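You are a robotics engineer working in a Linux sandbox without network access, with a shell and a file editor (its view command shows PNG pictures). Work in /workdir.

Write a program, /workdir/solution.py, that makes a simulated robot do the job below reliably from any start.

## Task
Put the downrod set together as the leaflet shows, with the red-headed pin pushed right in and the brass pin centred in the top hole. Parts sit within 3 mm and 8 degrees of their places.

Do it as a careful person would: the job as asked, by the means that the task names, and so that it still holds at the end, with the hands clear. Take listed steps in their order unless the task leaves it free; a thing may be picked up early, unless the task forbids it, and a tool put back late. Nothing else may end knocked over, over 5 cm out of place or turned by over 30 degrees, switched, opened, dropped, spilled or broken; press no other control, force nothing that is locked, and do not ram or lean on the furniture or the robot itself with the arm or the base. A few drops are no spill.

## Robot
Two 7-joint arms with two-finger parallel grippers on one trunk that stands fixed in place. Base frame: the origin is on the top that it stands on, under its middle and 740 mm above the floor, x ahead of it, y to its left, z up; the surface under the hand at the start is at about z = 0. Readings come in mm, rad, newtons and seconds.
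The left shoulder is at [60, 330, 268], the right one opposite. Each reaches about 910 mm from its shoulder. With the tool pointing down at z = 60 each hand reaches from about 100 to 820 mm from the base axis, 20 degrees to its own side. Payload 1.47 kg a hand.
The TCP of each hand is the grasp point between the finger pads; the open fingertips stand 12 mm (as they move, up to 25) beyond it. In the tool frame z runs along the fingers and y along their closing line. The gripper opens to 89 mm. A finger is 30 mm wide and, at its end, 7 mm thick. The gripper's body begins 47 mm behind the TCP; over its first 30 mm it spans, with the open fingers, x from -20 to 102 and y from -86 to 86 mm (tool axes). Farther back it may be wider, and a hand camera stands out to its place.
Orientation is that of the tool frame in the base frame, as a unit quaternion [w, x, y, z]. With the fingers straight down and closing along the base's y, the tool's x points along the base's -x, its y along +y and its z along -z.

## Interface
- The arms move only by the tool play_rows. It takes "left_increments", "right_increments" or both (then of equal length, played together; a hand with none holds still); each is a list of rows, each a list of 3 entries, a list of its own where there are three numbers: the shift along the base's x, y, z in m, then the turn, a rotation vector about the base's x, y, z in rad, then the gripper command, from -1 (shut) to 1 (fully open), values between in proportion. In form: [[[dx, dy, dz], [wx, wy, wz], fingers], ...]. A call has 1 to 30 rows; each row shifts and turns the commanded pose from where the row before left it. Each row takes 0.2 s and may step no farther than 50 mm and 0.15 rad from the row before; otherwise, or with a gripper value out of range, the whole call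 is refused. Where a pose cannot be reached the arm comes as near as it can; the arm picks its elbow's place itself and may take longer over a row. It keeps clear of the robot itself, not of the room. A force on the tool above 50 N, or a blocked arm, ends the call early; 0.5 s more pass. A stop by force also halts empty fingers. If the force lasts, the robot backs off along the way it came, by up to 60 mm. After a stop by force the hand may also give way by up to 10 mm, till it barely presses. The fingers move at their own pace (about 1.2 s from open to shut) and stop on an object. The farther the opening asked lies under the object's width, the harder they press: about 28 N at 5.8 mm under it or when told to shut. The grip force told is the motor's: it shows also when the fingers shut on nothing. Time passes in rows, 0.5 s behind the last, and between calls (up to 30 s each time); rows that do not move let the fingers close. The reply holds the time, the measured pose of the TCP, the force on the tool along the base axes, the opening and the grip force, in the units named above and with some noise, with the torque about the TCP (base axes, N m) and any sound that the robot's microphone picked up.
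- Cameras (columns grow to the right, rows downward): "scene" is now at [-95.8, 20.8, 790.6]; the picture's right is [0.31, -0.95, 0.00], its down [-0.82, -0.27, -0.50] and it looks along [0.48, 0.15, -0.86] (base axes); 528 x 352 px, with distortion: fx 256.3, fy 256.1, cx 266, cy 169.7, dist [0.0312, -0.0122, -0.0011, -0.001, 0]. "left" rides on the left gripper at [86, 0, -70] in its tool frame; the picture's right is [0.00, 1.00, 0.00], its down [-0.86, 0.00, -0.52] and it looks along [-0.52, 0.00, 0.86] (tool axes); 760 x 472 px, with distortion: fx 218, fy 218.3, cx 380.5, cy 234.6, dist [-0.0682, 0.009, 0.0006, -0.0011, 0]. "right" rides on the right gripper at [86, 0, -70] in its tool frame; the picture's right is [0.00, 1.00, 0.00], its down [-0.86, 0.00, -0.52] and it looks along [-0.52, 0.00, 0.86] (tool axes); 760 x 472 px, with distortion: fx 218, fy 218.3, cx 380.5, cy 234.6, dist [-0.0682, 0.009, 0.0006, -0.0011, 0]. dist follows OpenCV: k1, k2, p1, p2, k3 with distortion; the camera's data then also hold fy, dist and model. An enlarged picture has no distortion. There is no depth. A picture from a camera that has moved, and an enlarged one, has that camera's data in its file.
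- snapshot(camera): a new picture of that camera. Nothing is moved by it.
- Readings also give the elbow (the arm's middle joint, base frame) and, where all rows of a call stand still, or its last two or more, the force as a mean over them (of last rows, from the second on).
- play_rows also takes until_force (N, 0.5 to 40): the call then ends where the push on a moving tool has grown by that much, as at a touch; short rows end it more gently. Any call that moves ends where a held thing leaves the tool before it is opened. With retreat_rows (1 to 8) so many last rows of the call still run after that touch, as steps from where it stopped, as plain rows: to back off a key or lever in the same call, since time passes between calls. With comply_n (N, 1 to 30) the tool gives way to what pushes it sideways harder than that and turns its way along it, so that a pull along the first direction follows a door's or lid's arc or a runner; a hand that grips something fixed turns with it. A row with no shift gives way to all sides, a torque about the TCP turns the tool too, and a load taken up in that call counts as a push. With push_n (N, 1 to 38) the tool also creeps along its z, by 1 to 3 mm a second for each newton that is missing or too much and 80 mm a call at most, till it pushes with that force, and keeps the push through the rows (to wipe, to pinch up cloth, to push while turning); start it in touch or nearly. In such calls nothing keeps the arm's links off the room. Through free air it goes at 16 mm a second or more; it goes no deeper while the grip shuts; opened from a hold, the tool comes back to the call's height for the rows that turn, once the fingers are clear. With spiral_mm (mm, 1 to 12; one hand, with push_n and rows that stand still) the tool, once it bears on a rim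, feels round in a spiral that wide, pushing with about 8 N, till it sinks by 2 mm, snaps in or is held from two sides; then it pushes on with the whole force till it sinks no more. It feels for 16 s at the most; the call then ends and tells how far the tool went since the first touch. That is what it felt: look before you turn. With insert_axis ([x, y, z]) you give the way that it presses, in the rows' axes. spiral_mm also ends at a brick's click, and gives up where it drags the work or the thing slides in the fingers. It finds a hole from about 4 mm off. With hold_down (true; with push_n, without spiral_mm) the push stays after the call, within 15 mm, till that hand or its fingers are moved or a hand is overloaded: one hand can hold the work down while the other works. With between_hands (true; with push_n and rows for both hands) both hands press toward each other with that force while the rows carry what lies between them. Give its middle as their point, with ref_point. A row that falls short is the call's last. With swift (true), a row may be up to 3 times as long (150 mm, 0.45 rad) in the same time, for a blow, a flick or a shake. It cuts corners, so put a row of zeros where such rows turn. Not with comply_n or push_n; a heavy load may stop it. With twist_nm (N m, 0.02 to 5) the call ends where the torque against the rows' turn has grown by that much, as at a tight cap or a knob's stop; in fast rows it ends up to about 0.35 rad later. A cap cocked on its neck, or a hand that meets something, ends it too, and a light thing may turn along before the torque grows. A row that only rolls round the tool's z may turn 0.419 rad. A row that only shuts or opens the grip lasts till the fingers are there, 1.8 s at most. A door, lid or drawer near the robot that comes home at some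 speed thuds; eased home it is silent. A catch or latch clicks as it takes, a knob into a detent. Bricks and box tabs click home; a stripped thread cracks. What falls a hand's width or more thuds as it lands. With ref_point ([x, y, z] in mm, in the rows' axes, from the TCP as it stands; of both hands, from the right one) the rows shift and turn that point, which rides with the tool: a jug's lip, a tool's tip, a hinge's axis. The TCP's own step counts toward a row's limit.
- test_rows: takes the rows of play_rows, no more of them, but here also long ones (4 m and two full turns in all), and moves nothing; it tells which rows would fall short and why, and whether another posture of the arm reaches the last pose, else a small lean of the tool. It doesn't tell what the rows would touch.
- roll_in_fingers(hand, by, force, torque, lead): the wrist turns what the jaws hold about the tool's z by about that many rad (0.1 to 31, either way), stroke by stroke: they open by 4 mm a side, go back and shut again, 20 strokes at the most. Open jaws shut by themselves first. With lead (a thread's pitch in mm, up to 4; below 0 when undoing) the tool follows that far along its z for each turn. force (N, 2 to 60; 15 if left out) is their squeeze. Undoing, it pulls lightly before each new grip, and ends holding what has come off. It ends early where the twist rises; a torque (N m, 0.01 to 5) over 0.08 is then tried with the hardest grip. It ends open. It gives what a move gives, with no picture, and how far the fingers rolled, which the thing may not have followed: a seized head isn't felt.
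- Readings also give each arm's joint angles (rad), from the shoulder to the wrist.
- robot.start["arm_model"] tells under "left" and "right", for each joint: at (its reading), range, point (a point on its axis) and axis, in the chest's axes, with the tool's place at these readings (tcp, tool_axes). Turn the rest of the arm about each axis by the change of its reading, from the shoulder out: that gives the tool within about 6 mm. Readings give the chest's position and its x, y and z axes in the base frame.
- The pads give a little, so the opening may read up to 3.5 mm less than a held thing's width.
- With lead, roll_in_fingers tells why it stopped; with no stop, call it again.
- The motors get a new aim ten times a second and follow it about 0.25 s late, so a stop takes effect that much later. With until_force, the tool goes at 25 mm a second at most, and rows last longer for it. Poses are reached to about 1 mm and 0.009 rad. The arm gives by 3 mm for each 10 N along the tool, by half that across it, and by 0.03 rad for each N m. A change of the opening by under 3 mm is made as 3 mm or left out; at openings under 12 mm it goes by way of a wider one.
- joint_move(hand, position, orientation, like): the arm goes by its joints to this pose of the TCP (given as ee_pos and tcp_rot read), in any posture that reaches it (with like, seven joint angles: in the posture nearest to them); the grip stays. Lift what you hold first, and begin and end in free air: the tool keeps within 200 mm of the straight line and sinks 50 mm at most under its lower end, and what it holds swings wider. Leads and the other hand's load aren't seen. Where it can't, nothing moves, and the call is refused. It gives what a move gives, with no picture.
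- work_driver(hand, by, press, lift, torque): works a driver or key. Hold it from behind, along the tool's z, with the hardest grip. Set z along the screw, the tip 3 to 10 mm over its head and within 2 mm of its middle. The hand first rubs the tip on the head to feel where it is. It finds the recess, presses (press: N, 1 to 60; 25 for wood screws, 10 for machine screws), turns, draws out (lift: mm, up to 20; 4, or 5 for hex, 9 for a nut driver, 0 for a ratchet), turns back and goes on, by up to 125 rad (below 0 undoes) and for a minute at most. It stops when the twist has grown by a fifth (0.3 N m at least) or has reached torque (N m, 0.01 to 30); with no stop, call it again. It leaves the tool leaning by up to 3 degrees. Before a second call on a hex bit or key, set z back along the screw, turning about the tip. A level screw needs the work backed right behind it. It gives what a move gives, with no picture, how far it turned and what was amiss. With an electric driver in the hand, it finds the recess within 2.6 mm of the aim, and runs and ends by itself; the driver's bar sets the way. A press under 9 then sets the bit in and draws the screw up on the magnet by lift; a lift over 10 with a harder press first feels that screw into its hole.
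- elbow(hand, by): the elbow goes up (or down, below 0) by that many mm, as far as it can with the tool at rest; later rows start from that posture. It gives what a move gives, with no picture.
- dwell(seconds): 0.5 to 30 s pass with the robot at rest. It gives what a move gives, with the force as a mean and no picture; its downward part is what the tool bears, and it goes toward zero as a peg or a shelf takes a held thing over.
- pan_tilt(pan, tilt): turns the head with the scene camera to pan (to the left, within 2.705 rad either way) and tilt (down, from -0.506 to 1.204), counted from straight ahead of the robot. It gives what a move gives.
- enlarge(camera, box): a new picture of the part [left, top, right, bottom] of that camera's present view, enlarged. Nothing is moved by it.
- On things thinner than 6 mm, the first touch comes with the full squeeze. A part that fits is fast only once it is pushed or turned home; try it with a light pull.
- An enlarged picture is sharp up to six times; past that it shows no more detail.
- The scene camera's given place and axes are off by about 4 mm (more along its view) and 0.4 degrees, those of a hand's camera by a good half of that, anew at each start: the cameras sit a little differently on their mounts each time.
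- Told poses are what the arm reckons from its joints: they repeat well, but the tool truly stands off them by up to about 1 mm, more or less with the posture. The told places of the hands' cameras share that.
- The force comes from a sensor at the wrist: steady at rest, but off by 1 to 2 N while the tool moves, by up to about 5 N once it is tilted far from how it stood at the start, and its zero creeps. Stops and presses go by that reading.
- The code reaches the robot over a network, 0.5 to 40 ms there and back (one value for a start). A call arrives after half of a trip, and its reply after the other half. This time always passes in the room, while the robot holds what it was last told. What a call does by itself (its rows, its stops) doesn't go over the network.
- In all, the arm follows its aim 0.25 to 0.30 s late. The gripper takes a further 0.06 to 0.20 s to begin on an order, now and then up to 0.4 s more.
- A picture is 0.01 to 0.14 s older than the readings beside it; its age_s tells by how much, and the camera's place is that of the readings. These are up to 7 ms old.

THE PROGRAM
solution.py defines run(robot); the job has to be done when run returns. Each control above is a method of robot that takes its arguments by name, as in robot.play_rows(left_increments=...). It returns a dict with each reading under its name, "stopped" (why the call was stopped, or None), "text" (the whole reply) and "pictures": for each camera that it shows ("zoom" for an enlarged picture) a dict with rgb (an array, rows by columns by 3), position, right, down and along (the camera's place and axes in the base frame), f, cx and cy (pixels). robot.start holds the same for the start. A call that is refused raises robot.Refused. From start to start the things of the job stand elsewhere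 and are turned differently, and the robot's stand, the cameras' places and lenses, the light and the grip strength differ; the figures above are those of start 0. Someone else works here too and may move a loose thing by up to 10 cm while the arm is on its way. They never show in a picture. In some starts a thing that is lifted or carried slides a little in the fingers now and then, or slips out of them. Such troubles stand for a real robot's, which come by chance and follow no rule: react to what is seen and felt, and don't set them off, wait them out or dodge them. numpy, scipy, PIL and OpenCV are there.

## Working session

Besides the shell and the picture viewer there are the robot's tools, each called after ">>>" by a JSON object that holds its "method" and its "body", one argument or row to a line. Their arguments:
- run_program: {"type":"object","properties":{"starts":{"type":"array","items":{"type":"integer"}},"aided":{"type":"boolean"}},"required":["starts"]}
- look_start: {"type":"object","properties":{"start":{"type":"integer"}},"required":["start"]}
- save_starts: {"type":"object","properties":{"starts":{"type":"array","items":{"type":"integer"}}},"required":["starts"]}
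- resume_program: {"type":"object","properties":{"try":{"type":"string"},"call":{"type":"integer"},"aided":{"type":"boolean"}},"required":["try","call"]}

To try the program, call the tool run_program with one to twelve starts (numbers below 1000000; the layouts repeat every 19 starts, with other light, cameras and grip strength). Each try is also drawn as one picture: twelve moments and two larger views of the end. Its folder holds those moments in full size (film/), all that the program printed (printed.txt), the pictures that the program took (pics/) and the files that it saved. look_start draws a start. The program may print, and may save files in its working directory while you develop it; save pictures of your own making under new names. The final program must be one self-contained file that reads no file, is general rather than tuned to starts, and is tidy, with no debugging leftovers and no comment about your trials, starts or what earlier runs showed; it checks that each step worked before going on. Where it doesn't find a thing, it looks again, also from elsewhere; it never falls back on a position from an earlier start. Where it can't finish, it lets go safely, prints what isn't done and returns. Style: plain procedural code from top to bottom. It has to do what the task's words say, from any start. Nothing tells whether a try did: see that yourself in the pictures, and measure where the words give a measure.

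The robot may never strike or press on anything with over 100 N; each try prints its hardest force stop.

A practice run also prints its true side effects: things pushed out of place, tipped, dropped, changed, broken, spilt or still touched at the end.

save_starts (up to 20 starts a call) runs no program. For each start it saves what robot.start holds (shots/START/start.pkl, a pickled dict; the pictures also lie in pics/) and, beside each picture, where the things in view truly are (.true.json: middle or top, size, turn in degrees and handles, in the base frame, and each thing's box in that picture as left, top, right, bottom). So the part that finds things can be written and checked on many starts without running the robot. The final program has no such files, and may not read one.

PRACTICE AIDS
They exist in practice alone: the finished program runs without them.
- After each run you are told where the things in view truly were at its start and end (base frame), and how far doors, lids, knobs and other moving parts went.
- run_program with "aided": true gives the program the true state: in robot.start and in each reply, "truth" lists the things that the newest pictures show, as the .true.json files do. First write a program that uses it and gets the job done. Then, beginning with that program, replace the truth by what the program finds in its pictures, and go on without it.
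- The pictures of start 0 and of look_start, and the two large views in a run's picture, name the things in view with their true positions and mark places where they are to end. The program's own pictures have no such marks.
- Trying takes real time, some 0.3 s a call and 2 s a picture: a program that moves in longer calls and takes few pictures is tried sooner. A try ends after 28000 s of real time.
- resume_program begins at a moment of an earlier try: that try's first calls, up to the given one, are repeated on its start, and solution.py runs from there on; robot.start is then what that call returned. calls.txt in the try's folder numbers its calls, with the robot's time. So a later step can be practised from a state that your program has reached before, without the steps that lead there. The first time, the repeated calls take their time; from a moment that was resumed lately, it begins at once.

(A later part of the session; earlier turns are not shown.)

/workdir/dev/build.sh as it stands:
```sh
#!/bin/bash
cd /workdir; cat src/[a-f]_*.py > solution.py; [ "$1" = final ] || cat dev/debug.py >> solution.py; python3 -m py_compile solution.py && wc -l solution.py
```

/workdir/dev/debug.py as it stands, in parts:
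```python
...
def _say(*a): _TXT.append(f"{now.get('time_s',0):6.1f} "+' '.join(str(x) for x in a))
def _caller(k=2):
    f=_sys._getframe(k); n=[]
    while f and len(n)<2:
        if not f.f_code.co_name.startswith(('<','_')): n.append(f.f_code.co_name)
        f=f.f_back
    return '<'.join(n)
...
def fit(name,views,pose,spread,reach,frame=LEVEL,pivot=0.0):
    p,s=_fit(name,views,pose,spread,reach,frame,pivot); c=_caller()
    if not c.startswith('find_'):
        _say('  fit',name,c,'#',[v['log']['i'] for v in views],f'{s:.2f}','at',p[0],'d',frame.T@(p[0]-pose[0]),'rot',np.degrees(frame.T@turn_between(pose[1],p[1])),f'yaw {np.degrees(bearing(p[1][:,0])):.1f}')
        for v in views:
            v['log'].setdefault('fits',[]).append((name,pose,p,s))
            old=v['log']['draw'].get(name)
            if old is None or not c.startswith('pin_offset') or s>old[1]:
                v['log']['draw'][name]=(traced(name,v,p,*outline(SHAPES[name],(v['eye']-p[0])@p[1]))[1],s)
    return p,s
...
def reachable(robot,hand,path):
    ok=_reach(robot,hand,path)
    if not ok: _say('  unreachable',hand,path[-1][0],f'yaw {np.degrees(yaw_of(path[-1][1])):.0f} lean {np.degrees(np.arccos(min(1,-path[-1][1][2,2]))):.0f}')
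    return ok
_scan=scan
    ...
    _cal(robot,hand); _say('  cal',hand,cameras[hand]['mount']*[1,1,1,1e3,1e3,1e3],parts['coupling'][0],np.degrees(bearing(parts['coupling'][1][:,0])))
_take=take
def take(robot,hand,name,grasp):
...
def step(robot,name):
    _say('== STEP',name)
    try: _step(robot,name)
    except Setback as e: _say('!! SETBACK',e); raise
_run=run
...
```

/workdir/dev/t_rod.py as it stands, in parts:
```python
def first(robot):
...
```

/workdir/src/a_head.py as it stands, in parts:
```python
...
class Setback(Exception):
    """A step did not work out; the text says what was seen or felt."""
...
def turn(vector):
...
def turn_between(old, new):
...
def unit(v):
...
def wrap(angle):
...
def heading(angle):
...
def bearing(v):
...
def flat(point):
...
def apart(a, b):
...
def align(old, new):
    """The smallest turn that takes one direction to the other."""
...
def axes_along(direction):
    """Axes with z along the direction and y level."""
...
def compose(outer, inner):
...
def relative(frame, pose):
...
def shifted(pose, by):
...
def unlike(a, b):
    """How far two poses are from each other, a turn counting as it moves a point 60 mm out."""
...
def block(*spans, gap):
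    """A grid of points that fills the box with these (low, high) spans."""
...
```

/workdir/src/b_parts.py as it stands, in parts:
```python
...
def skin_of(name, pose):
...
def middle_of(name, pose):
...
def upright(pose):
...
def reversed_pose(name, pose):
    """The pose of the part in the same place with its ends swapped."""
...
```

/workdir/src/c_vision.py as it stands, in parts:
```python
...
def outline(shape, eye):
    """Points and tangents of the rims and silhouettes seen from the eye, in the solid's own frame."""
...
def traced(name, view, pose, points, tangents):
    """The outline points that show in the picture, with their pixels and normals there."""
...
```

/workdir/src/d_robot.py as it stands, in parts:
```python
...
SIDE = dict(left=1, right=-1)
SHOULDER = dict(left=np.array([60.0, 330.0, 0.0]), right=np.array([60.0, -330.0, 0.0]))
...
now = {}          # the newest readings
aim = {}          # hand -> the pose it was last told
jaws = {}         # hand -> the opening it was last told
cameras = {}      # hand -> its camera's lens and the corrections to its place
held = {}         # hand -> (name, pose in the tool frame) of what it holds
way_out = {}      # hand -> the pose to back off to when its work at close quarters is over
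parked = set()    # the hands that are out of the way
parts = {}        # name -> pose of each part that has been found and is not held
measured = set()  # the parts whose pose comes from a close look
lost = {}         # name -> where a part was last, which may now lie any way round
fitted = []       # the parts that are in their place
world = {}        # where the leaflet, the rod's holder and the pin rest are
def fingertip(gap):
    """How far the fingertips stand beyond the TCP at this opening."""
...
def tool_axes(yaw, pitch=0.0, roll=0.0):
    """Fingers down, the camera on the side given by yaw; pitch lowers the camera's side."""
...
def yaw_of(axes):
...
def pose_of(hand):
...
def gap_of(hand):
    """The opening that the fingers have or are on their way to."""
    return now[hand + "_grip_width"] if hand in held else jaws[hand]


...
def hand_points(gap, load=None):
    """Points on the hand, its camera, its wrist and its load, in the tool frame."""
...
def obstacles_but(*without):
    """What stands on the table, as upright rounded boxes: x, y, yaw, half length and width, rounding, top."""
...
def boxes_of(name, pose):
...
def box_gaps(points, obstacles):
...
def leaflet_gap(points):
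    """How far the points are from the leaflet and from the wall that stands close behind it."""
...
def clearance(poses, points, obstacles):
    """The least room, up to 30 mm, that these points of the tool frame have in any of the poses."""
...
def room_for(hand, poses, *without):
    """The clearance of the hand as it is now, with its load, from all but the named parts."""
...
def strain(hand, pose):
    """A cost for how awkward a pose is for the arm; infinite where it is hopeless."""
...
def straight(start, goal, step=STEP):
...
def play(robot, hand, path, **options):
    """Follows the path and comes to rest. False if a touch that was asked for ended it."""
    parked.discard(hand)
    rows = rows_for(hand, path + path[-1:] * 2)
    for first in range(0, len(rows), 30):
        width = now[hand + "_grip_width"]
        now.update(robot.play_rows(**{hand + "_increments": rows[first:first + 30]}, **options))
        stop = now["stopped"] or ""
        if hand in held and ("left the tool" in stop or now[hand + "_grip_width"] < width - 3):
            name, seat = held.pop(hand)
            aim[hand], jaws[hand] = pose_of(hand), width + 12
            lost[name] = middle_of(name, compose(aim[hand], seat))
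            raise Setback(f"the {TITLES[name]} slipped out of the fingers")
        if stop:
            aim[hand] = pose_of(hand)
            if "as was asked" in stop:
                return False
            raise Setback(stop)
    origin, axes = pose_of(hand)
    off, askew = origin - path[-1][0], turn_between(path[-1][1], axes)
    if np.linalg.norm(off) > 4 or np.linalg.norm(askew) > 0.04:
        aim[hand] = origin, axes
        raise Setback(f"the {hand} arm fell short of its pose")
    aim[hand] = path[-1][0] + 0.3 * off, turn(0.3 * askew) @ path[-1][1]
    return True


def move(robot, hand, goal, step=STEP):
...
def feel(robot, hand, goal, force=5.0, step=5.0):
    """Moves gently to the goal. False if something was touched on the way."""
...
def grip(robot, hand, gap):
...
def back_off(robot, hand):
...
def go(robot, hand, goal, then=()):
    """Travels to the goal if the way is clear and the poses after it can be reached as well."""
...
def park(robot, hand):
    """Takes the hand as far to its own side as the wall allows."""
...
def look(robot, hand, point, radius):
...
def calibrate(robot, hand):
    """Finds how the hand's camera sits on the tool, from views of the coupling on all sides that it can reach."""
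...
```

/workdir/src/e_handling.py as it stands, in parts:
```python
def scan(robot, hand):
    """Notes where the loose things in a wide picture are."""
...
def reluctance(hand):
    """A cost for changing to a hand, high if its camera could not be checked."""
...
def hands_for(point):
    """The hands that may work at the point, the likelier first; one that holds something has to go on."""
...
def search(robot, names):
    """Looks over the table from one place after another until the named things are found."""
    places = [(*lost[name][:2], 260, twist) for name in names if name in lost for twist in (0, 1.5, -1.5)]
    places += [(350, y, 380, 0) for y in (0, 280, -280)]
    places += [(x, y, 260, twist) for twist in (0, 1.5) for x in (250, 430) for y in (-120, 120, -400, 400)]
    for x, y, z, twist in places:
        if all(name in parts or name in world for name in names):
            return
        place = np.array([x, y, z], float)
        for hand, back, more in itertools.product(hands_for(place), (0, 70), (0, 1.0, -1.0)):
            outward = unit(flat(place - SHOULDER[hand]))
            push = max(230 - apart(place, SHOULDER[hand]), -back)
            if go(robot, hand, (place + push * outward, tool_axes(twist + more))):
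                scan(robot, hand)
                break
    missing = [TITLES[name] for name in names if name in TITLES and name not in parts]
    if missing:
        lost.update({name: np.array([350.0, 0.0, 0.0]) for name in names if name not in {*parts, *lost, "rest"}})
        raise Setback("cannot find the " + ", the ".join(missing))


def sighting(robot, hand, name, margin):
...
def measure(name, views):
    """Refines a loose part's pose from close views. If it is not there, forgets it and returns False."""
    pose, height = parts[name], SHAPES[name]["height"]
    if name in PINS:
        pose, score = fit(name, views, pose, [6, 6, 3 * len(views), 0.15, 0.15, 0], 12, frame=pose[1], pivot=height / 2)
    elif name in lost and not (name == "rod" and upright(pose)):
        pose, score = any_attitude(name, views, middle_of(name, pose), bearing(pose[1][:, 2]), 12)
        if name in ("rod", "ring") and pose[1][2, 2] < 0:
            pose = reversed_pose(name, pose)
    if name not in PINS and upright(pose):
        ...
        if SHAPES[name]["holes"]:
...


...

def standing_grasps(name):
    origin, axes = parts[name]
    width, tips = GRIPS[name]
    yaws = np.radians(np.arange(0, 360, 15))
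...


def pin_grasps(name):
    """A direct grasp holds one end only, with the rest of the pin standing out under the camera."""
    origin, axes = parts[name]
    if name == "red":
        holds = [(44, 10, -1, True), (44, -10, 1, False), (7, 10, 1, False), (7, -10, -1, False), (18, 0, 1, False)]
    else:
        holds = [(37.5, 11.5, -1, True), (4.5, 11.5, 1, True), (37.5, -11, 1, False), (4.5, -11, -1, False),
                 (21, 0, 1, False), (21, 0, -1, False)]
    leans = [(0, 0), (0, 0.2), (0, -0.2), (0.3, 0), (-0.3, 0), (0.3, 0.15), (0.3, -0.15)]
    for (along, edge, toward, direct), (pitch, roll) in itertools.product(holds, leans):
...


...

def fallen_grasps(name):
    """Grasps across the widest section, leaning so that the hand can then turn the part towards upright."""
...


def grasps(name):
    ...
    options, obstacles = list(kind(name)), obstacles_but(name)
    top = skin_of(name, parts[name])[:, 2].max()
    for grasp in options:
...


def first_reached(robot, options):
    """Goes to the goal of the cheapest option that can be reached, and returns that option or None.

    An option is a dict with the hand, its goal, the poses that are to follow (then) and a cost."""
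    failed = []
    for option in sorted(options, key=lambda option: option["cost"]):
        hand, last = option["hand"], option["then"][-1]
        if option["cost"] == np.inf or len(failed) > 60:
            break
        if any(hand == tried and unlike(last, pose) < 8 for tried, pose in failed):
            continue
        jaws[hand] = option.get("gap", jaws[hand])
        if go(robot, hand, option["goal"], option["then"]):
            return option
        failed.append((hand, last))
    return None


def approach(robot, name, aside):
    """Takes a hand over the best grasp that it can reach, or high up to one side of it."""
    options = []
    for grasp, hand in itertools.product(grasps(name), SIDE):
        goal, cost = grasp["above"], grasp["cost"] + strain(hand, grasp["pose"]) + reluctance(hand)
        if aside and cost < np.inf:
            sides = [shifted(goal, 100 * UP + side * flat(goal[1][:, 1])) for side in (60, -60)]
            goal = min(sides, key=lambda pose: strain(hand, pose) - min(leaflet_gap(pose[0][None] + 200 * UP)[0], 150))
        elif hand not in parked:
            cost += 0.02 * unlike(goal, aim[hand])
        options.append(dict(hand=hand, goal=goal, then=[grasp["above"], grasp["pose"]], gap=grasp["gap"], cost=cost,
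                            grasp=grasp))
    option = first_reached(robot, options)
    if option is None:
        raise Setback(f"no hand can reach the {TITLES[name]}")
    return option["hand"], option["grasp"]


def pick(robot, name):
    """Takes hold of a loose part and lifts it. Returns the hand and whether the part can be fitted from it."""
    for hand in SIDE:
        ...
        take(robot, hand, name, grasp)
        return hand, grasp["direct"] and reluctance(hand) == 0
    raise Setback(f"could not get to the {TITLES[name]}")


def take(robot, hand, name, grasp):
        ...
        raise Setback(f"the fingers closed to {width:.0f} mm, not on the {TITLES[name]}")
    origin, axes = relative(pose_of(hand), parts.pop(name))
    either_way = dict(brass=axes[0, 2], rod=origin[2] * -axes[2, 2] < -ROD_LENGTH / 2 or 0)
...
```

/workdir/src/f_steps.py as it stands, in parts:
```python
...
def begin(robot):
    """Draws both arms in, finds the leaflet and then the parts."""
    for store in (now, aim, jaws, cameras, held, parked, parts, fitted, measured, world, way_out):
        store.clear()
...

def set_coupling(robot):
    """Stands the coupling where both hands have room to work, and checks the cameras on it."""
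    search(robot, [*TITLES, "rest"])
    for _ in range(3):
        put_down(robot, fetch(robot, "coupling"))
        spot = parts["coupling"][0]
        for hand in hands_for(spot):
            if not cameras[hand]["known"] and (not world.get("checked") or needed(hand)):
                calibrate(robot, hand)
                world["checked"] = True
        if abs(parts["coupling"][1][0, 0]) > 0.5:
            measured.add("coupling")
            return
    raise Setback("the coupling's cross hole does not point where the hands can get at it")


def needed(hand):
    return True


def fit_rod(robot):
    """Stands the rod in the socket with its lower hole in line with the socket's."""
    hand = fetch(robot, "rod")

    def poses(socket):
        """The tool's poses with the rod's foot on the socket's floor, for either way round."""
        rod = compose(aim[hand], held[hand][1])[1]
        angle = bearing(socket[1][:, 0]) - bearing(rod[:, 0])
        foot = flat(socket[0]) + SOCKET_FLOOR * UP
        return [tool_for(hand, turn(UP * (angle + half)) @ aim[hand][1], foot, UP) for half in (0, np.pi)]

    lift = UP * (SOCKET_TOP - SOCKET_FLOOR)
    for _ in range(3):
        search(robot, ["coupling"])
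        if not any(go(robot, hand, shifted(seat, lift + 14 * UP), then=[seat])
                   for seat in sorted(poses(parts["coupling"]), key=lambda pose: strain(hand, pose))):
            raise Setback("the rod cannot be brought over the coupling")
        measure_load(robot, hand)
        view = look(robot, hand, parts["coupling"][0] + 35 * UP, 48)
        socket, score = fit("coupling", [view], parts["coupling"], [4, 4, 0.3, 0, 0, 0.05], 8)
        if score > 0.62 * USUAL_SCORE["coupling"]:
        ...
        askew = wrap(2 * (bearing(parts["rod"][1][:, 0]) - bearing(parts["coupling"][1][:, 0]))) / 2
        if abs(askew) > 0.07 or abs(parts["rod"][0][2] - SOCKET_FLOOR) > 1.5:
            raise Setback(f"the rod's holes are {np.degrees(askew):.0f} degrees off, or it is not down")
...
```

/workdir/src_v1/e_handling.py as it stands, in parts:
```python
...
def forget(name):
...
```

```bash
cd /workdir && python3 - <<'E'
p='src/e_handling.py'; s=open(p).read()
def rep(a,b):
    global s
    assert s.count(a)==1,(s.count(a),a); s=s.replace(a,b)
rep('''def standing_grasps(name):
    origin, axes = parts[name]
''','''def standing_grasps(name, origin, axes):
''')
rep('''def pin_grasps(name):
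    """A direct grasp holds one end only, with the rest of the pin standing out under the camera."""
    origin, axes = parts[name]
''','''def pin_grasps(name, origin, axes):
    """A direct grasp holds the rear end only, with the rest of the pin standing out under the camera."""
''')
rep('''        holds = [(37.5, 11.5, -1, True), (4.5, 11.5, 1, True), (37.5, -11, 1, False), (4.5, -11, -1, False),
                 (21, 0, 1, False), (21, 0, -1, False)]
''','''        holds = [(37.5, 11.5, -1, True), (37.5, -11, 1, False), (21, 0, 1, False)]
''')
i=s.index('def fallen_grasps('); j=s.index('    top = skin_of(name, parts[name])[:, 2].max()')
s=s[:i]+'''def fallen_grasps(name, origin, axes):
    """Grasps across the widest section, leaning so that the hand can then turn the part towards upright."""
    if name not in WAISTS:
        raise Setback(f"the {TITLES[name]} lies so that the fingers cannot take it")
    width, along = WAISTS[name]
    axis, contact = axes[:, 2], origin + along * axes[:, 2]
    yaws = np.arange(12) * np.pi / 6 if axis[2] < -0.98 else bearing(axis) + np.array([0, np.pi])
    for yaw, pitch in itertools.product(yaws, (0.6, 0.45, 0.3, 0, -0.3, -0.6, -0.9)):
        tool = tool_axes(yaw, pitch)
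        slant = np.arctan2(axis @ tool[:, 0], -axis @ tool[:, 2])
        depth = min(9, (contact[2] - 1 - 16 * abs(np.sin(pitch))) / np.cos(pitch))
        yield dict(pose=(contact - tool[:, 2] * (fingertip(width) - depth), tool), width=width,
                   gap=min(width + 22, 88.5), direct=False,
                   cost=np.inf if depth < 2 else 40 * max(slant - 1, -slant - 0.6, 0) + 15 * abs(pitch))


def grasps(name):
    """The ways to take hold of a part, each with its pose, the pose above it, its room and its cost."""
    kind = pin_grasps if name in PINS else standing_grasps if upright(parts[name]) else fallen_grasps
    either_way = name in ("rod", "ring", "brass") and not upright(parts[name])
    poses = [parts[name], reversed_pose(name, parts[name])] if either_way else [parts[name]]
    options, obstacles = [dict(grasp, part=pose) for pose in poses for grasp in kind(name, *pose)], obstacles_but(name)
'''+s[j:]
i=s.index('    origin, axes = relative(pose_of(hand), parts.pop(name))')
s=s[:i]+'''    origin, axes = relative(pose_of(hand), grasp["part"])
    if name != "cup":
        origin, axes = origin * [1, 0, 1], align(axes[:, 2], unit(axes[:, 2] * [1, 0, 1])) @ axes
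    held[hand] = name, (origin, axes)
    del parts[name]
    lost.pop(name, None)
    way_out[hand] = shifted(aim[hand], 45 * UP)
    back_off(robot, hand)


def fit_load(robot, hand, view=None):
    """Measures how the held part sits in the fingers now. False if it does not look as it should."""
    name, seat = held[hand]
    shape = SHAPES[name]
    if view is None:
        middle = middle_of(name, compose(pose_of(hand), seat))
        view = look(robot, hand, middle, max(shape["radius"], shape["height"] / 2) + 14)
    spread = dict(red=[1.5, 0.3, 1, 0, 0.04, 0.01], brass=[1.5, 0.3, 1, 0, 0.04, 0.01], cup=[3, 3, 3, 0.05, 0.06, 0],
                  rod=[2, 0.5, 3, 0.005, 0.04, 0.04]).get(name, [3, 0.7, 3, 0.01, 0.06, 0])
    pivot = (np.array([0, 0, 20]) - seat[0]) @ seat[1][:, 2]
    frame, best = view["tool"][1], 0.0
    for swivel in (0, 0.12, -0.12, 0.3, -0.3):
        origin, axes = compose(view["tool"], seat)
        turned = turn(swivel * frame[:, 1]) @ axes
        pose, score = fit(name, [view], (origin + (axes - turned)[:, 2] * pivot, turned), spread, 8, frame, pivot)
        if score > max(best, 0.6 * USUAL_SCORE[name]):
            held[hand], best = (name, relative(view["tool"], pose)), score
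        if best > 0.75 * USUAL_SCORE[name]:
            break
    return best > 0


def measure_load(robot, hand, view=None):
    if not fit_load(robot, hand, view):
        raise Setback(f"the {TITLES[held[hand][0]]} does not sit in the fingers as it should")


def tool_for(hand, axes, origin, direction):
    """The tool's pose, turned as little as may be from axes, that puts the load's origin and z there."""
    seat = held[hand][1]
    axes = align(axes @ seat[1][:, 2], direction) @ axes
    return origin - axes @ seat[0], axes


def let_go(robot, hand, by=12.0):
    name, seat = held.pop(hand)
    parts[name] = compose(pose_of(hand), seat)
    grip(robot, hand, now[hand + "_grip_width"] + by)


def free_spots(name, near):
    """Spots on the table, the best first, where a part has room around it and both hands can work at it."""
    spots, obstacles = block((140, 470), (-300, 300), (0, 0), gap=10), obstacles_but(name)
    free = np.minimum((box_gaps(spots, obstacles) + np.where(obstacles[:, 6] < 30, 25, 0)).min(1),
                      leaflet_gap(spots) - 15)
    known = [pose[0] for pose in parts.values()] + list(SHOULDER.values()) + [world["leaflet"][0]]
    hull = cv2.convexHull(np.array(known)[:, :2].astype(np.float32))
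    outside = np.array([-cv2.pointPolygonTest(hull, (float(x), float(y)), True) for x, y, _ in spots])
    reach = np.array([np.linalg.norm(spots - shoulder, axis=1) for shoulder in SHOULDER.values()])
    cost = (-np.minimum(free, 135) + 2 * np.maximum(outside + 10, 0) + np.maximum(240 - reach.min(0), 0)
            + 0.6 * np.maximum(reach.max(0) - 560, 0) + 0.5 * np.maximum(220 - np.linalg.norm(spots, axis=1), 0)
            + 0.04 * np.linalg.norm(spots - flat(near), axis=1))
    chosen = []
    while len(chosen) < 5:
        chosen.append(spots[cost.argmin()])
        cost[np.linalg.norm(spots - chosen[-1], axis=1) < 45] = np.inf
    return chosen


def resting(hand, spot, yaw, share):
    """The tool's pose that sets its load down at the spot, turned by this share of what would right it.

    Also tells how far the load has yet to sink from there, where the hand would meet the table first."""
    name, seat = held[hand]
    slant = np.arctan2(seat[1][0, 2], -seat[1][2, 2])
    wanted = np.sign(slant) * dict(red=np.pi / 2 - 0.11, brass=np.pi / 2).get(name, 0.0)
    axes = tool_axes(yaw, share * (wanted - slant))
    load, fingers = [-(points @ axes[2]).min() for points in (skin_of(name, seat), hand_points(gap_of(hand) + 10))]
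    height = max(load + 0.3, fingers + 0.6)
    return (flat(spot - axes @ middle_of(name, seat)) + height * UP, axes), height - load


def put_down(robot, hand):
    """Sets the held part on a free spot: a coupling with its cross hole, a pin with its length, along x.

    A part that had fallen over is turned as far towards upright as the table allows."""
    fit_load(robot, hand)
    name, seat = held[hand]
    along = bearing((tool_axes(0) @ seat[1])[:, 2 if name in PINS else 0])
    options = []
    for (rank, spot), share in itertools.product(enumerate(free_spots(name, aim[hand][0])), (1, 0.85, 0.7, 0.55, 0.4)):
        for angle in np.arange(24) * np.pi / 12:
            goal, sink = resting(hand, spot, angle - along, share)
            askew = dict(coupling=abs(np.sin(angle)), brass=abs(np.sin(angle)), red=abs(angle - np.pi)).get(name, 0)
            cost = strain(hand, goal) + 25 * askew + 5 * rank + (300 if name == "rod" else 60) * (1 - share) + sink
            if sink < 14 and cost < np.inf:
                options.append(dict(hand=hand, goal=shifted(goal, 55 * UP), then=[goal], cost=cost,
                                    plan=(spot, angle - along, share)))
    option = first_reached(robot, options)
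    if option is None:
        raise Setback(f"there is no place to put the {TITLES[name]}")
    scan(robot, hand)
    fit_load(robot, hand)
    goal, sink = resting(hand, *option["plan"])
    if room_for(hand, [shifted(goal, 10 * UP)]) < 0:
        raise Setback(f"something has come to stand where the {TITLES[name]} was to go")
    way_out[hand] = shifted(goal, 60 * UP)
    move(robot, hand, shifted(goal, 50 * UP))
    feel(robot, hand, goal, force=4)
    let_go(robot, hand, 10)
    back_off(robot, hand)
    if option["plan"][2] < 1 or sink > 3 or aim[hand][0][2] < goal[0][2]:
        forget(name)


def make_room(robot, name, point):
    """Moves the loose part that is nearest to the point, other than the named one, to a free spot."""
    loose = [rival for rival in parts if rival not in fitted + [name, "rod"]]
    if not loose or world.get("clearing"):
        raise Setback(f"there is no room for the fingers at the {TITLES[name]}")
    rival = min(loose, key=lambda rival: apart(point, middle_of(rival, parts[rival])) - SHAPES[rival]["radius"])
    world["clearing"] = True
    try:
        put_down(robot, pick(robot, rival)[0])
    finally:
        world["clearing"] = False


def fetch(robot, name):
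    """Gets the part into a hand, held so that it can be fitted; returns that hand."""
    for hand, (load, _) in list(held.items()):
        if load == name and world["direct"]:
            return hand
        put_down(robot, hand)
    for _ in range(5):
        hand, direct = pick(robot, name)
        if direct:
            return hand
        put_down(robot, hand)
    raise Setback(f"could not get the right hold of the {TITLES[name]}")
'''
open(p,'w').write(s)
E
```

```text
(no output)
```

```bash
cd /workdir && python3 - <<'E'
p='src/e_handling.py'; s=open(p).read()
def rep(a,b):
    global s
    assert s.count(a)==1,(s.count(a),a); s=s.replace(a,b)
i=s.index('def first_reached('); j=s.index('def pick(')
s=s[:i]+'''def first_reached(robot, options):
    """Goes to the goal of the cheapest option that can be reached, and returns that option or None.

    An option is a dict with a cost, the hand, its goal and the poses that are to follow (then)."""
    failed = []
    for option in sorted(options, key=lambda option: option["cost"]):
        hand, goal = option["hand"], option["goal"]
        if option["cost"] == np.inf or len(failed) > 90:
            break
        if any(hand == tried and np.linalg.norm(goal[0] - pose[0]) < 30
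               and np.linalg.norm(turn_between(pose[1], goal[1]) * [3, 3, 1]) < 0.4 for tried, pose in failed):
            continue
        jaws[hand] = option.get("gap", jaws[hand])
        if go(robot, hand, goal, option["then"]):
            return option
        failed.append((hand, goal))
    return None


def approach(robot, name, aside):
    """Takes a hand over the best grasp that it can reach, or high up to one side of it."""
    options = []
    for grasp, hand, side in itertools.product(grasps(name), SIDE, (60, -60) if aside else (0,)):
        goal = shifted(grasp["above"], 100 * aside * UP + side * flat(grasp["pose"][1][:, 1]))
        cost = grasp["cost"] + strain(hand, grasp["pose"]) + reluctance(hand)
        cost += 0.1 * strain(hand, goal) if aside else 0.02 * min(unlike(goal, aim[hand]), 300)
        options.append(dict(grasp, cost=cost, hand=hand, goal=goal, then=[grasp["above"], grasp["pose"]], grasp=grasp))
    option = first_reached(robot, options)
    if option is None:
        raise Setback(f"no hand can reach the {TITLES[name]}")
    return option["hand"], option["grasp"]


'''+s[j:]
rep('''    """Takes hold of a loose part and lifts it. Returns the hand and whether the part can be fitted from it."""''','''    """Takes hold of a loose part and lifts it; returns the hand."""''')
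rep('''        return hand, grasp["direct"] and reluctance(hand) == 0
''','''        return hand
''')
rep('''    held[hand] = name, (origin, axes)
    del parts[name]
''','''    held[hand], direct[hand] = (name, (origin, axes)), grasp["direct"] and reluctance(hand) == 0
    del parts[name]
''')
rep('''    feel(robot, hand, goal, force=4)
    let_go(robot, hand, 10)
    back_off(robot, hand)
    if option["plan"][2] < 1 or sink > 3 or aim[hand][0][2] < goal[0][2]:
''','''    if not feel(robot, hand, goal, force=4) and aim[hand][0][2] > goal[0][2] + 5:
        raise Setback(f"the {TITLES[name]} met something above the table")
    let_go(robot, hand, 10)
    back_off(robot, hand)
    if option["plan"][2] < 1 or sink > 3.5:
''')
rep('put_down(robot, pick(robot, rival)[0])','put_down(robot, pick(robot, rival))')
i=s.index('def fetch(')
s=s[:i]+'''def fetch(robot, name):
    """Gets the part into a hand, held so that it can be fitted; returns that hand."""
    for _ in range(7):
        for hand in list(held):
            if held[hand][0] == name and direct[hand]:
                return hand
            put_down(robot, hand)
        pick(robot, name)
    raise Setback(f"could not get the right hold of the {TITLES[name]}")
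'''
open(p,'w').write(s)
p='src/d_robot.py'; s=open(p).read()
rep('''way_out = {} ''','''direct = {}       # hand -> whether its load can be fitted from the way it is held
way_out = {} ''')
open(p,'w').write(s)

p='src/f_steps.py'; s=open(p).read()
rep('(now, aim, jaws, cameras, held, parked, parts, fitted, measured, world, way_out)','(now, aim, jaws, cameras, held, direct, way_out, parked, parts, measured, lost, fitted, world)')
i=s.index('def set_coupling(')
s=s[:i]+'''def set_coupling(robot):
    """Stands the coupling where both hands have room to work, and checks the cameras on it."""
    put_down(robot, fetch(robot, "coupling"))
    if "coupling" not in parts or abs(parts["coupling"][1][0, 0]) < 0.5:
        raise Setback("the coupling does not stand with its cross hole where the hands can get at it")
    for hand in hands_for(parts["coupling"][0]):
        if not cameras[hand]["known"]:
            calibrate(robot, hand)
    if not any(camera["known"] for camera in cameras.values()):
        raise Setback("neither hand can get round the coupling")
    measured.add("coupling")


def fit_rod(robot):
    """Stands the rod in the socket with its lower hole in line with the socket's."""
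    if "coupling" not in measured:
        set_coupling(robot)
    hand = fetch(robot, "rod")
    if "coupling" not in measured:
        raise Setback("the coupling has been moved")

    def seats():
        """The tool's poses with the rod's foot on the socket's floor, for either way round."""
        socket, rod = parts["coupling"], compose(aim[hand], held[hand][1])
        angle = bearing(socket[1][:, 0]) - bearing(rod[1][:, 0])
        foot = flat(socket[0]) + SOCKET_FLOOR * UP
        return [tool_for(hand, turn(UP * (angle + half)) @ aim[hand][1], foot, UP) for half in (0, np.pi)]

    entry = SOCKET_TOP - SOCKET_FLOOR
    if not any(go(robot, hand, shifted(seat, UP * (entry + 14)), then=[seat])
               for seat in sorted(seats(), key=lambda pose: strain(hand, pose))):
        raise Setback("the rod cannot be brought over the coupling")
    measure_load(robot, hand)
    view = look(robot, hand, parts["coupling"][0] + 35 * UP, 48)
    refit_coupling(view)
    measure_load(robot, hand, view)
    seat = min(seats(), key=lambda pose: unlike(pose, aim[hand]))
    way_out[hand] = shifted(seat, UP * (entry + 25))
    try:
        lower(robot, hand, seat, entry, 0.5)
        let_go(robot, hand, 20)
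    finally:
        if hand not in held:
            parts["rod"] = flat(parts["coupling"][0]) + SOCKET_FLOOR * UP, parts["coupling"][1]
            fitted.extend(["coupling", "rod"])
    back_off(robot, hand)


def check_rod(robot):
    try:
        hand = measure_set(robot, 0.0)
        refit_coupling(look(robot, hand, parts["coupling"][0] + 15 * UP, 44))
        askew = wrap(2 * (bearing(parts["rod"][1][:, 0]) - bearing(parts["coupling"][1][:, 0]))) / 2
        if abs(askew) > 0.06 or abs(world["rod height"] - SOCKET_FLOOR) > 1.8:
            raise Setback(f"the rod's holes are {np.degrees(askew):.0f} degrees off, or it is not down")
    except Setback:
        fitted.clear()
        raise


def lower(robot, hand, seat, entry, short):
    """Lowers the load straight to short mm over the seat; it enters its mate entry mm over it."""
    for aside in [(0, 0), (1.2, 0), (-1.2, 0), (0, 1.2), (0, -1.2)]:
        line = shifted(seat, np.append(aside, 0))
        move(robot, hand, shifted(line, UP * (entry + 5)))
        if feel(robot, hand, shifted(line, UP * (entry - 8)), force=4, step=1.5):
            feel(robot, hand, shifted(seat, UP * short), force=5)
            if aim[hand][0][2] < seat[0][2] + short + 3:
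                return
        move(robot, hand, shifted(aim[hand], UP * (seat[0][2] + entry + 5 - aim[hand][0][2])), step=10)
    raise Setback(f"the {TITLES[held[hand][0]]} would not go down")


def rod_top():
    return parts["rod"][0] + ROD_LENGTH * UP


def refit_coupling(view):
    """Measures the coupling again; what is fitted in it goes with it."""
    before = parts["coupling"]
    pose, score = fit("coupling", [view], before, [4, 4, 0.3, 0, 0, 0.05], 8)
    if score < 0.6 * USUAL_SCORE["coupling"]:
        measured.discard("coupling")
        raise Setback("the coupling is not where it was left")
    for name in fitted:
        parts[name] = shifted(parts[name], flat(pose[0] - before[0]))
    parts["coupling"] = pose


def refit_rod(view, twist):
    """Measures the rod's upper end again; the rest of the set goes with it."""
    before = parts["rod"]
    pose, score = fit("rod", [view], before, [4, 4, 0.5, 0.008, 0.008, twist], 10, pivot=ROD_LENGTH)
    if score < 0.55 * USUAL_SCORE["rod"]:
        raise Setback("the rod is not where it was left")
    foot = pose[0] + ROD_LENGTH * (pose[1][:, 2] - UP)
    for name in fitted:
        parts[name] = shifted(parts[name], flat(foot - before[0]))
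    parts["rod"] = flat(foot) + SOCKET_FLOOR * UP, turn(UP * bearing(pose[1][:, 0]))
    world["rod height"] = foot[2]


def measure_set(robot, facing):
    """Looks down on the set, the camera turned by facing from the line of the holes; returns the hand used."""
    yaw = bearing(parts["rod"][1][:, 0]) + facing
    options = []
    for hand, half, more in itertools.product(SIDE, (0, np.pi), (0, 0.45, -0.45)):
        goal = rod_top() + 48 * UP, tool_axes(yaw + half + more)
        cost = strain(hand, goal) + 3 * reluctance(hand) + 20 * abs(more) + 0.02 * min(unlike(goal, aim[hand]), 300)
        options.append(dict(cost=cost, hand=hand, goal=goal, then=[], gap=max(jaws[hand], 50.0)))
    option = first_reached(robot, options)
    if option is None:
        raise Setback("no hand can get over the set")
    refit_rod(look(robot, option["hand"], rod_top() - 15 * UP, 34), 0 if facing else 0.08)
    return option["hand"]


def thread(robot, name):
    """Slides a part down the rod as far as the hand can follow, and lets it go."""
    hand = fetch(robot, name)
    distance = max(SHAPES[below]["radius"] for below in fitted) + SHAPES[name]["radius"] + 5

    def seated(axes):
        return tool_for(hand, axes, flat(rod_top()) + SEATS[name] * UP, UP)

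    def gap_over(seat):
        """How far over its seat the part has to be let go, lest the hand meet the rod."""
        points, rod = hand_points(gap_of(hand) + 12), np.array(boxes_of("rod", parts["rod"]))
        return max([0.7] + [z + 2 for z in range(0, 90, 2) if clearance([shifted(seat, UP * z)], points, rod) < 4])

    options = []
    for yaw in np.arange(12) * np.pi / 6:
        axes = turn(UP * (yaw - yaw_of(aim[hand][1]))) @ aim[hand][1]
        beside = tool_for(hand, axes, rod_top() + 25 * UP - distance * heading(yaw), UP)
        lowest = shifted(seated(axes), UP * gap_over(seated(axes)))
        room = clearance([lowest], hand_points(gap_of(hand) + 12), obstacles_but(*fitted))
        options.append(dict(cost=strain(hand, lowest) + strain(hand, beside) - room if room > 2 else np.inf,
                            hand=hand, goal=beside, then=[shifted(lowest, 100 * UP), lowest]))
    if first_reached(robot, options) is None:
        raise Setback(f"the {TITLES[name]} cannot be brought over the rod")
    refit_rod(look(robot, hand, rod_top() - 15 * UP, 34), 0)
    measure_load(robot, hand)
    seat, entry = seated(aim[hand][1]), rod_top()[2] - SEATS[name]
    way_out[hand] = shifted(seat, UP * (entry + 25))
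    try:
        move(robot, hand, way_out[hand], step=20)
        lower(robot, hand, seat, entry - dict(cover=32).get(name, 0), gap_over(seat))
        let_go(robot, hand)
        way_out[hand] = flat(seat[0]) + UP * (rod_top()[2] + 48), seat[1]
    finally:
        if hand not in held:
            parts[name] = flat(rod_top()) + SEATS[name] * UP, LEVEL
            fitted.append(name)
    back_off(robot, hand)


def check_seat(robot, name):
    """Looks, from more sides if need be, whether a part is down on its seat."""
    for facing in (0.0, np.pi / 2, np.pi / 4):
        view = sighting(robot, measure_set(robot, facing), name, 12)
        pose, score = fit(name, [view], parts[name], [1, 1, 5, 0.03, 0.03, 0], 8)
        if score > 0.56 * USUAL_SCORE[name] and abs(pose[0][2] - SEATS[name]) < 2.5 and pose[1][2, 2] > np.cos(0.1):
            return
    forget(name)
    raise Setback(f"the {TITLES[name]} is not on its seat")


def cross_hole_of(name):
    """The middle and the direction of a pin's hole, the radius of its wall, and where the pin's tip belongs."""
    if name == "red":
        origin, axes = parts["coupling"]
        return flat(origin) + SOCKET_HOLE * UP, axes[:, 0], SOCKET_RADIUS, RED_SHAFT - SOCKET_RADIUS
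    origin, axes = parts["rod"]
    return origin + ROD_HOLE * UP, axes[:, 0], ROD_RADIUS, SHAPES[name]["height"] / 2


def refit_hole(robot, hand, name, way):
    """Looks at a pin's hole and the held pin together; returns the view and how far the hole has moved."""
    before, _, wall, _ = cross_hole_of(name)
    view = look(robot, hand, before - (wall + 8) * way, 46 if name == "red" else 38)
    if name == "red":
        refit_coupling(view)
    else:
        refit_rod(view, 0)
    return view, (cross_hole_of(name)[0] - before) @ way


def steady_force(robot, hand, goal):
    """Makes a short move and returns the force at rest after it."""
    play(robot, hand, straight(aim[hand], goal) + [goal] * 2)
    return np.array(now[hand + "_mean force"], float)


def feed(robot, hand, name, way):
    """Feeds a pin in by short steps that give way to what pushes it aside; returns how deep its tip gets.

    The set stands loose, so a pin that is stuck shows by pushing it along."""
    home = cross_hole_of(name)[3] + (0.5 if name == "red" else 0.0)

    def depth():
        return (compose(pose_of(hand), held[hand][1])[0] - cross_hole_of(name)[0]) @ way

    free = steady_force(robot, hand, aim[hand])
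    push, stalls = np.zeros(3), 0
    for _ in range(20):
        before = depth()
        for _ in range(3):
            aside = push - way * (way @ push)
            aside[2] -= np.clip(aside[2], 0, 0.6)
            aside *= np.linalg.norm(aside) > 0.3
            ahead = 0.0 if way @ push < -0.7 and aside.any() else np.clip(home - depth(), 0, 1.6)
            push = steady_force(robot, hand, shifted(aim[hand], ahead * way + np.clip(0.3 * aside, -0.6, 0.6))) - free
        refit_hole(robot, hand, name, way)
        stalls = stalls + 1 if depth() < before + 1.5 else 0
        if depth() > home - 0.7 or stalls == 2:
            break
    return depth()


def fit_pin(robot, name):
    """Slides a pin into its hole, at least so far that it stays there."""
    hand = fetch(robot, name)
    _, _, wall, home = cross_hole_of(name)

    def tool_at(depth, sign, roll):
        middle, axis, _, _ = cross_hole_of(name)
        tip = middle + depth * sign * axis - UP * (0.7 if name == "red" else 0.2)
        return tool_for(hand, tool_axes(bearing(sign * axis), 0, roll), tip, -sign * axis)

    options = []
    for sign, roll in itertools.product((1, -1), (0.6, -0.6, 0.8, -0.8) if name == "red" else (0.0, 0.3, -0.3)):
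        poses = [tool_at(depth, sign, roll) for depth in (-wall - (20 if name == "red" else 45), -wall, 0, home)]
        points = hand_points(gap_of(hand) + 10)
        room = clearance(poses, points, obstacles_but(*fitted))
        inward = poses[0][1][:, 2] @ unit(flat(poses[0][0] - SHOULDER[hand]))
        cost = strain(hand, poses[0]) - min(room, 20) + 10 * abs(roll) + 10 * max(inward, 0)
        if room > 2 and clearance(poses, points, obstacles_but()) > 0.2:
            options.append(dict(cost=cost, hand=hand, goal=poses[0], then=poses[-1:], side=(sign, roll)))
    option = first_reached(robot, options)
    if option is None:
        put_down(robot, hand)
        make_room(robot, name, parts["coupling"][0])
        raise Setback(f"there was no room to bring the {TITLES[name]} to its hole")
    way = option["side"][0] * cross_hole_of(name)[1]
    way_out[hand] = aim[hand]
    for depth in (-wall - 8, -wall - 3):
        measure_load(robot, hand, refit_hole(robot, hand, name, way)[0])
        move(robot, hand, tool_at(depth, *option["side"]), step=8)
    try:
        if feed(robot, hand, name, way) < (-5 if name == "red" else 12):
            move(robot, hand, shifted(aim[hand], way * (way @ (tool_at(-wall - 8, *option["side"])[0] - aim[hand][0]))),
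                 step=2)
            refit_hole(robot, hand, name, way)
            raise Setback(f"the {TITLES[name]} would not go through its hole")
        let_go(robot, hand, 10)
        way_out[hand] = shifted(aim[hand], -22 * way)
    finally:
        if hand not in held:
            parts[name] = cross_hole_of(name)[0] + home * way, axes_along(-way)
            fitted.append(name)
    back_off(robot, hand)


def pin_offset(robot, name):
    """The hand that looked, how far a pin in its hole has yet to go, and the direction of its tip."""
    for facing in (np.pi / 2, np.pi / 2 + 0.6):
        hand = measure_set(robot, facing)
        view = look(robot, hand, cross_hole_of(name)[0], 58 if name == "red" else 36)
        if name == "red":
            refit_coupling(view)
            view["screens"]["coupling"] = parts["coupling"]
        middle, axis, _, home = cross_hole_of(name)
        way = -axis * np.sign(axis @ parts[name][1][:, 2])
        frame = axes_along(-way)
        pose, score = max((fit(name, [view], (middle + (home - short) * way, frame), [0.3, 0.3, 2, 0.02, 0.04, 0], 1,
                               frame, pivot=home) for short in range(-6, 34 if name == "red" else 13, 3)),
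                          key=lambda result: result[1])
        if score > 0.65 * USUAL_SCORE[name]:
            parts[name] = pose
            return hand, home - (pose[0] - middle) @ way, way
    forget(name)
    raise Setback(f"the {TITLES[name]} is not in its hole")


def check_pin(robot, name):
    """Measures how deep a pin is in, and pushes it with the edge of the shut fingers until it is right."""
    for _ in range(4):
        hand, short, way = pin_offset(robot, name)
        if short < 1.0 if name == "red" else abs(short) < 1.2:
            return
        middle, _, _, home = cross_hole_of(name)
        way = way * np.sign(short)
        end = middle - way * (SHAPES[name]["height"] - home - (1.0 if name == "red" else 0.0))
        options = []
        for half, roll in itertools.product((0, np.pi), (0.0, 0.6, -0.6)):
            axes = tool_axes(bearing(way) + half, 0, roll)
            pushed = end - 15 * way - axes @ [0, 3.5, fingertip(0) - 6], axes
            if clearance([pushed], hand_points(0), obstacles_but(name)) > 1:
                options.append(dict(cost=strain(hand, pushed) + 10 * abs(roll), hand=hand, gap=0.0,
                                    goal=shifted(pushed, -way * (abs(short) + 9)), then=[pushed]))
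        option = first_reached(robot, options)
        if option is None:
            break
        way_out[hand] = aim[hand]
        feel(robot, hand, option["then"][0], force=6, step=1.5)
        back_off(robot, hand)
    raise Setback(f"the {TITLES[name]} is still {abs(short):.1f} mm from its place")


def recover(robot, keep):
    """Backs off after a setback, opening empty fingers first. What is held is put down unless it is to be kept."""
    for hand in list(way_out):
        grip(robot, hand, jaws[hand])
        back_off(robot, hand)
    for hand in [] if keep else list(held):
        put_down(robot, hand)


def step(robot, name):
    if name == "coupling":
        search(robot, [*TITLES, "rest"])
        set_coupling(robot)
    elif name == "rod":
        if name not in fitted:
            fit_rod(robot)
        check_rod(robot)
    elif name in PINS:
        if name not in fitted:
            fit_pin(robot, name)
        check_pin(robot, name)
    else:
        if name not in fitted:
            thread(robot, name)
        check_seat(robot, name)


def finish(robot):
    """Lets go safely of whatever is still held and takes both hands away."""
    for attempt in range(3):
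        try:
            recover(robot, keep=attempt > 0)
            for hand in list(held):
                feel(robot, hand, (flat(aim[hand][0]), aim[hand][1]))
                way_out[hand] = shifted(aim[hand], 60 * UP)
                let_go(robot, hand)
                back_off(robot, hand)
            for hand in SIDE:
                park(robot, hand)
            return
        except (Setback, robot.Refused) as setback:
            print(setback)


def run(robot):
    to_do, failures = list(TITLES), 0
    try:
        begin(robot)
    except Setback as setback:
        print(f"Nothing is done: {setback}")
        return
    while to_do and failures < 9:
        try:
            recover(robot, keep=failures % 3 != 2)
            step(robot, to_do[0])
            to_do, failures = to_do[1:], 0
        except (Setback, robot.Refused) as setback:
            print(f"{TITLES[to_do[0]]}: {setback}")
            failures += 4 if str(setback).startswith("cannot find") else 1
    finish(robot)
    print("Not done: " + ", ".join(TITLES[name] for name in to_do) if to_do else "The downrod set is together.")
'''
open(p,'w').write(s)
E
```

```text
(no output)
```

```bash
cd /workdir && python3 - <<'E'
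def rep(a,b):
    global s
    assert s.count(a)==1,(s.count(a),a); s=s.replace(a,b)
p='src/d_robot.py'; s=open(p).read()
rep('''direct = {}       # hand -> whether its load can be fitted from the way it is held
''','''holds = {}        # hand -> the width of its grip, and whether its load can be fitted directly from it
''')
rep('''    return now[hand + "_grip_width"] if hand in held else jaws[hand]''','''    return holds[hand]["width"] if hand in held else jaws[hand]''')
rep('''        width = now[hand + "_grip_width"]
''','')
rep('''now[hand + "_grip_width"] < width - 3):
            name, seat = held.pop(hand)
            aim[hand], jaws[hand] = pose_of(hand), width + 12
''','''now[hand + "_grip_width"] < gap_of(hand) - 3):
            aim[hand], jaws[hand] = pose_of(hand), gap_of(hand) + 12
            name, seat = held.pop(hand)
''')
open(p,'w').write(s)
p='src/e_handling.py'; s=open(p).read()
rep('''    held[hand], direct[hand] = (name, (origin, axes)), grasp["direct"] and reluctance(hand) == 0
''','''    held[hand] = name, (origin, axes)
    holds[hand] = dict(width=width, direct=grasp["direct"] and reluctance(hand) == 0)
''')
rep('and direct[hand]:','and holds[hand]["direct"]:')
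rep('''    elif name in lost and not (name == "rod" and upright(pose)):''','''    elif not upright(pose) or (name in lost and name != "rod"):''')
rep('''    places = [(*lost[name][:2], 260''','''    names = set(names) - {load for load, _ in held.values()}
    places = [(*lost[name][:2], 260''')
rep('''    missing = [TITLES[name] for name in names if name in TITLES and name not in parts]
    if missing:
        lost.update({name: np.array([350.0, 0.0, 0.0]) for name in names if name not in {*parts, *lost, "rest"}})
        raise Setback("cannot find the " + ", the ".join(missing))''','''    missing = [name for name in TITLES if name in names and name not in parts]
    for name in missing:
        lost.setdefault(name, np.array([350.0, 0.0, 0.0]))
    if missing:
        raise Setback("cannot find the " + ", the ".join(TITLES[name] for name in missing))''')
open(p,'w').write(s)
p='src/f_steps.py'; s=open(p).read()
rep('held, direct, way_out','held, holds, way_out')
rep('abs(world["rod height"] - SOCKET_FLOOR)','abs(parts["rod"][0][2] - SOCKET_FLOOR)')
rep('''    return parts["rod"][0] + ROD_LENGTH * UP''','''    return flat(parts["rod"][0]) + (SOCKET_FLOOR + ROD_LENGTH) * UP''')
rep('''    before = parts["rod"]
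''','''    before = rod_top() - ROD_LENGTH * UP, parts["rod"][1]
''')
rep('''    parts["rod"] = flat(foot) + SOCKET_FLOOR * UP, turn(UP * bearing(pose[1][:, 0]))
    world["rod height"] = foot[2]
''','''    parts["rod"] = foot, turn(UP * bearing(pose[1][:, 0]))
''')
rep('''    origin, axes = parts["rod"]
    return origin + ROD_HOLE * UP, axes[:, 0], ROD_RADIUS''','''    return rod_top() - (ROD_LENGTH - ROD_HOLE) * UP, parts["rod"][1][:, 0], ROD_RADIUS''')
open(p,'w').write(s)
p='dev/debug.py'; s=open(p).read()
rep('''    if not c.startswith('find_'):''','''    if not c.startswith(('find_','any_att')):''')
rep('''_take=take''','''_any=any_attitude
def any_attitude(name,views,point,yaw,reach):
    p,s=_any(name,views,point,yaw,reach); c=_caller()
    if s>0.45: _say('  attitude',name,c,'#',[v['log']['i'] for v in views],f'{s:.2f}','mid',middle_of(name,p),'axis',p[1][:,2])
    if not c.startswith('find_') or s>0.45:
        for v in views: v['log']['draw'][name+str(round(s,2))]=(traced(name,v,p,*outline(SHAPES[name],(v['eye']-p[0])@p[1]))[1],s)
    return p,s
_steady=steady_force
def steady_force(robot,hand,goal):
    d=goal[0]-aim[hand][0]; f=_steady(robot,hand,goal); _TXT.pop(); _say('    step',d,'at',pose_of(hand)[0],'F',f); return f
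_travel=travel
def travel(robot,hand,path):
    _travel(robot,hand,path); q=np.round(now[hand+'_joint angles'],1)
    if str(q) not in _TXT[-1]: _say('  elbow',q,pose_of(hand)[0]-aim[hand][0])
_take=take''')
rep("n.append(f.f_code.co_name)","n.append(f.f_code.co_name) if f.f_code.co_name not in ('travel','go','first_reached','fit_load','play') else 0")
rep("f'yaw {np.degrees(yaw_of(path[-1][1])):.0f} lean {np.degrees(np.arccos(min(1,-path[-1][1][2,2]))):.0f}')\n    return ok","f'yaw {np.degrees(yaw_of(path[-1][1])):.0f} lean {np.degrees(np.arccos(min(1,-path[-1][1][2,2]))):.0f}')\n    return ok")
rep("    except Setback as e: _say('!! SETBACK',e); raise","    except Setback as e: _say('!! SETBACK',e); raise")
open(p,'w').write(s)
E
dev/build.sh; python3 -m pyflakes solution.py 2>/dev/null | head; python3 - <<'E'
import re
s=open('/workdir/solution.py').read()
import ast,builtins
t=ast.parse(s); names={n.id for n in ast.walk(t) if isinstance(n,ast.Name) and isinstance(n.ctx,ast.Load)}
defs={n.id for n in ast.walk(t) if isinstance(n,ast.Name) and isinstance(n.ctx,ast.Store)}|{n.name for n in ast.walk(t) if isinstance(n,(ast.FunctionDef,ast.ClassDef))}|{a.arg for a in ast.walk(t) if isinstance(a,ast.arg)}|{h.name for h in ast.walk(t) if isinstance(h,ast.ExceptHandler)}
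print(names-defs-set(dir(builtins)))
print([n.name for n in t.body if isinstance(n,ast.FunctionDef) and n.name not in names])
E
```

```text
1856 solution.py
{'least_squares', 'Rotation', '_pk', 'np', 'itertools', 'cv2', '_sys'}
[]
```

>>> {"method": "run_program", "body": {
  "starts": [2,4]
}}

```text
start 2: the program ran to its end; ended at 509 s after 325 calls; force stops 0; side effects: none; picture: runs/021_start2/film.png
truly, at the start (base frame, mm): motor coupling middle [119.0, 84.0, 18.0], turned 83.0 degrees; short downrod middle [370.0, 455.0, 73.0], turned -60.0 degrees; red-headed pin middle [322.0, 177.0, 5.0], turned 22.0 degrees; coupling cover middle [418.0, 196.0, 23.0], turned -84.0 degrees; trim ring middle [359.0, 362.0, 6.0], turned -142.0 degrees; ceiling cup middle [356.0, -32.0, 23.0], turned 43.0 degrees; hanger ball middle [246.0, 332.0, 15.0], turned -148.0 degrees; brass pin middle [263.0, 257.0, 3.0], turned 166.0 degrees; downrod leaflet middle [616.0, 171.0, 133.0], turned -88.0 degrees
truly, at the end (base frame, mm): motor coupling middle [207.0, -139.0, 18.0], turned 179.0 degrees; short downrod middle [208.0, -139.0, 78.0], turned 179.0 degrees; red-headed pin middle [213.0, -139.0, 22.0], turned 0.0 degrees; coupling cover middle [207.0, -139.0, 29.0], turned -134.0 degrees; trim ring middle [208.0, -139.0, 58.0], turned 110.0 degrees; ceiling cup middle [207.0, -139.0, 86.0], turned 28.0 degrees; hanger ball middle [208.0, -139.0, 81.0], turned 152.0 degrees; brass pin middle [263.0, 257.0, 3.0], turned 166.0 degrees
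coupling: the coupling was not where it was expected
brass pin: no hand can reach the brass pin
brass pin: no hand can reach the brass pin
brass pin: no hand can reach the brass pin
brass pin: no hand can reach the brass pin
brass pin: no hand can reach the brass pin
brass pin: no hand can reach the brass pin
brass pin: no hand can reach the brass pin
brass pin: no hand can reach the brass pin
brass pin: no hand can reach the brass pin
Not done: brass pin

start 4: the program ran to its end; ended at 612 s after 392 calls; force stops 0; side effects: none; picture: runs/021_start4/film.png
truly, at the start (base frame, mm): motor coupling middle [257.0, 101.0, 18.0], turned -157.0 degrees; short downrod middle [320.0, 405.0, 73.0], turned -60.0 degrees; red-headed pin middle [247.0, -65.0, 5.0], turned -6.0 degrees; coupling cover middle [316.0, 220.0, 23.0], turned 87.0 degrees; trim ring middle [139.0, 194.0, 6.0], turned -4.0 degrees; ceiling cup middle [288.0, -121.0, 23.0], turned 177.0 degrees; hanger ball middle [354.0, 22.0, 15.0], turned -84.0 degrees; brass pin middle [306.0, -12.0, 3.0], turned 54.0 degrees; downrod leaflet middle [553.0, 253.0, 133.0], turned -83.0 degrees
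truly, at the end (base frame, mm): motor coupling middle [217.0, 140.0, 18.0], turned -179.0 degrees; short downrod middle [216.0, 140.0, 78.0], turned -2.0 degrees; coupling cover middle [217.0, 140.0, 29.0], turned 129.0 degrees; trim ring middle [216.0, 140.0, 58.0], turned 50.0 degrees; ceiling cup middle [215.0, 140.0, 86.0], turned -155.0 degrees; hanger ball middle [215.0, 140.0, 81.0], turned -69.0 degrees; brass pin middle [214.0, 140.0, 133.0], turned 178.0 degrees; downrod leaflet middle [553.0, 253.0, 133.0], turned -83.0 degrees
rod: the rod slipped out of the fingers
red-headed pin: the red-headed pin slipped out of the fingers
cover: the cover slipped out of the fingers
brass pin: the brass pin slipped out of the fingers
The downrod set is together.
```

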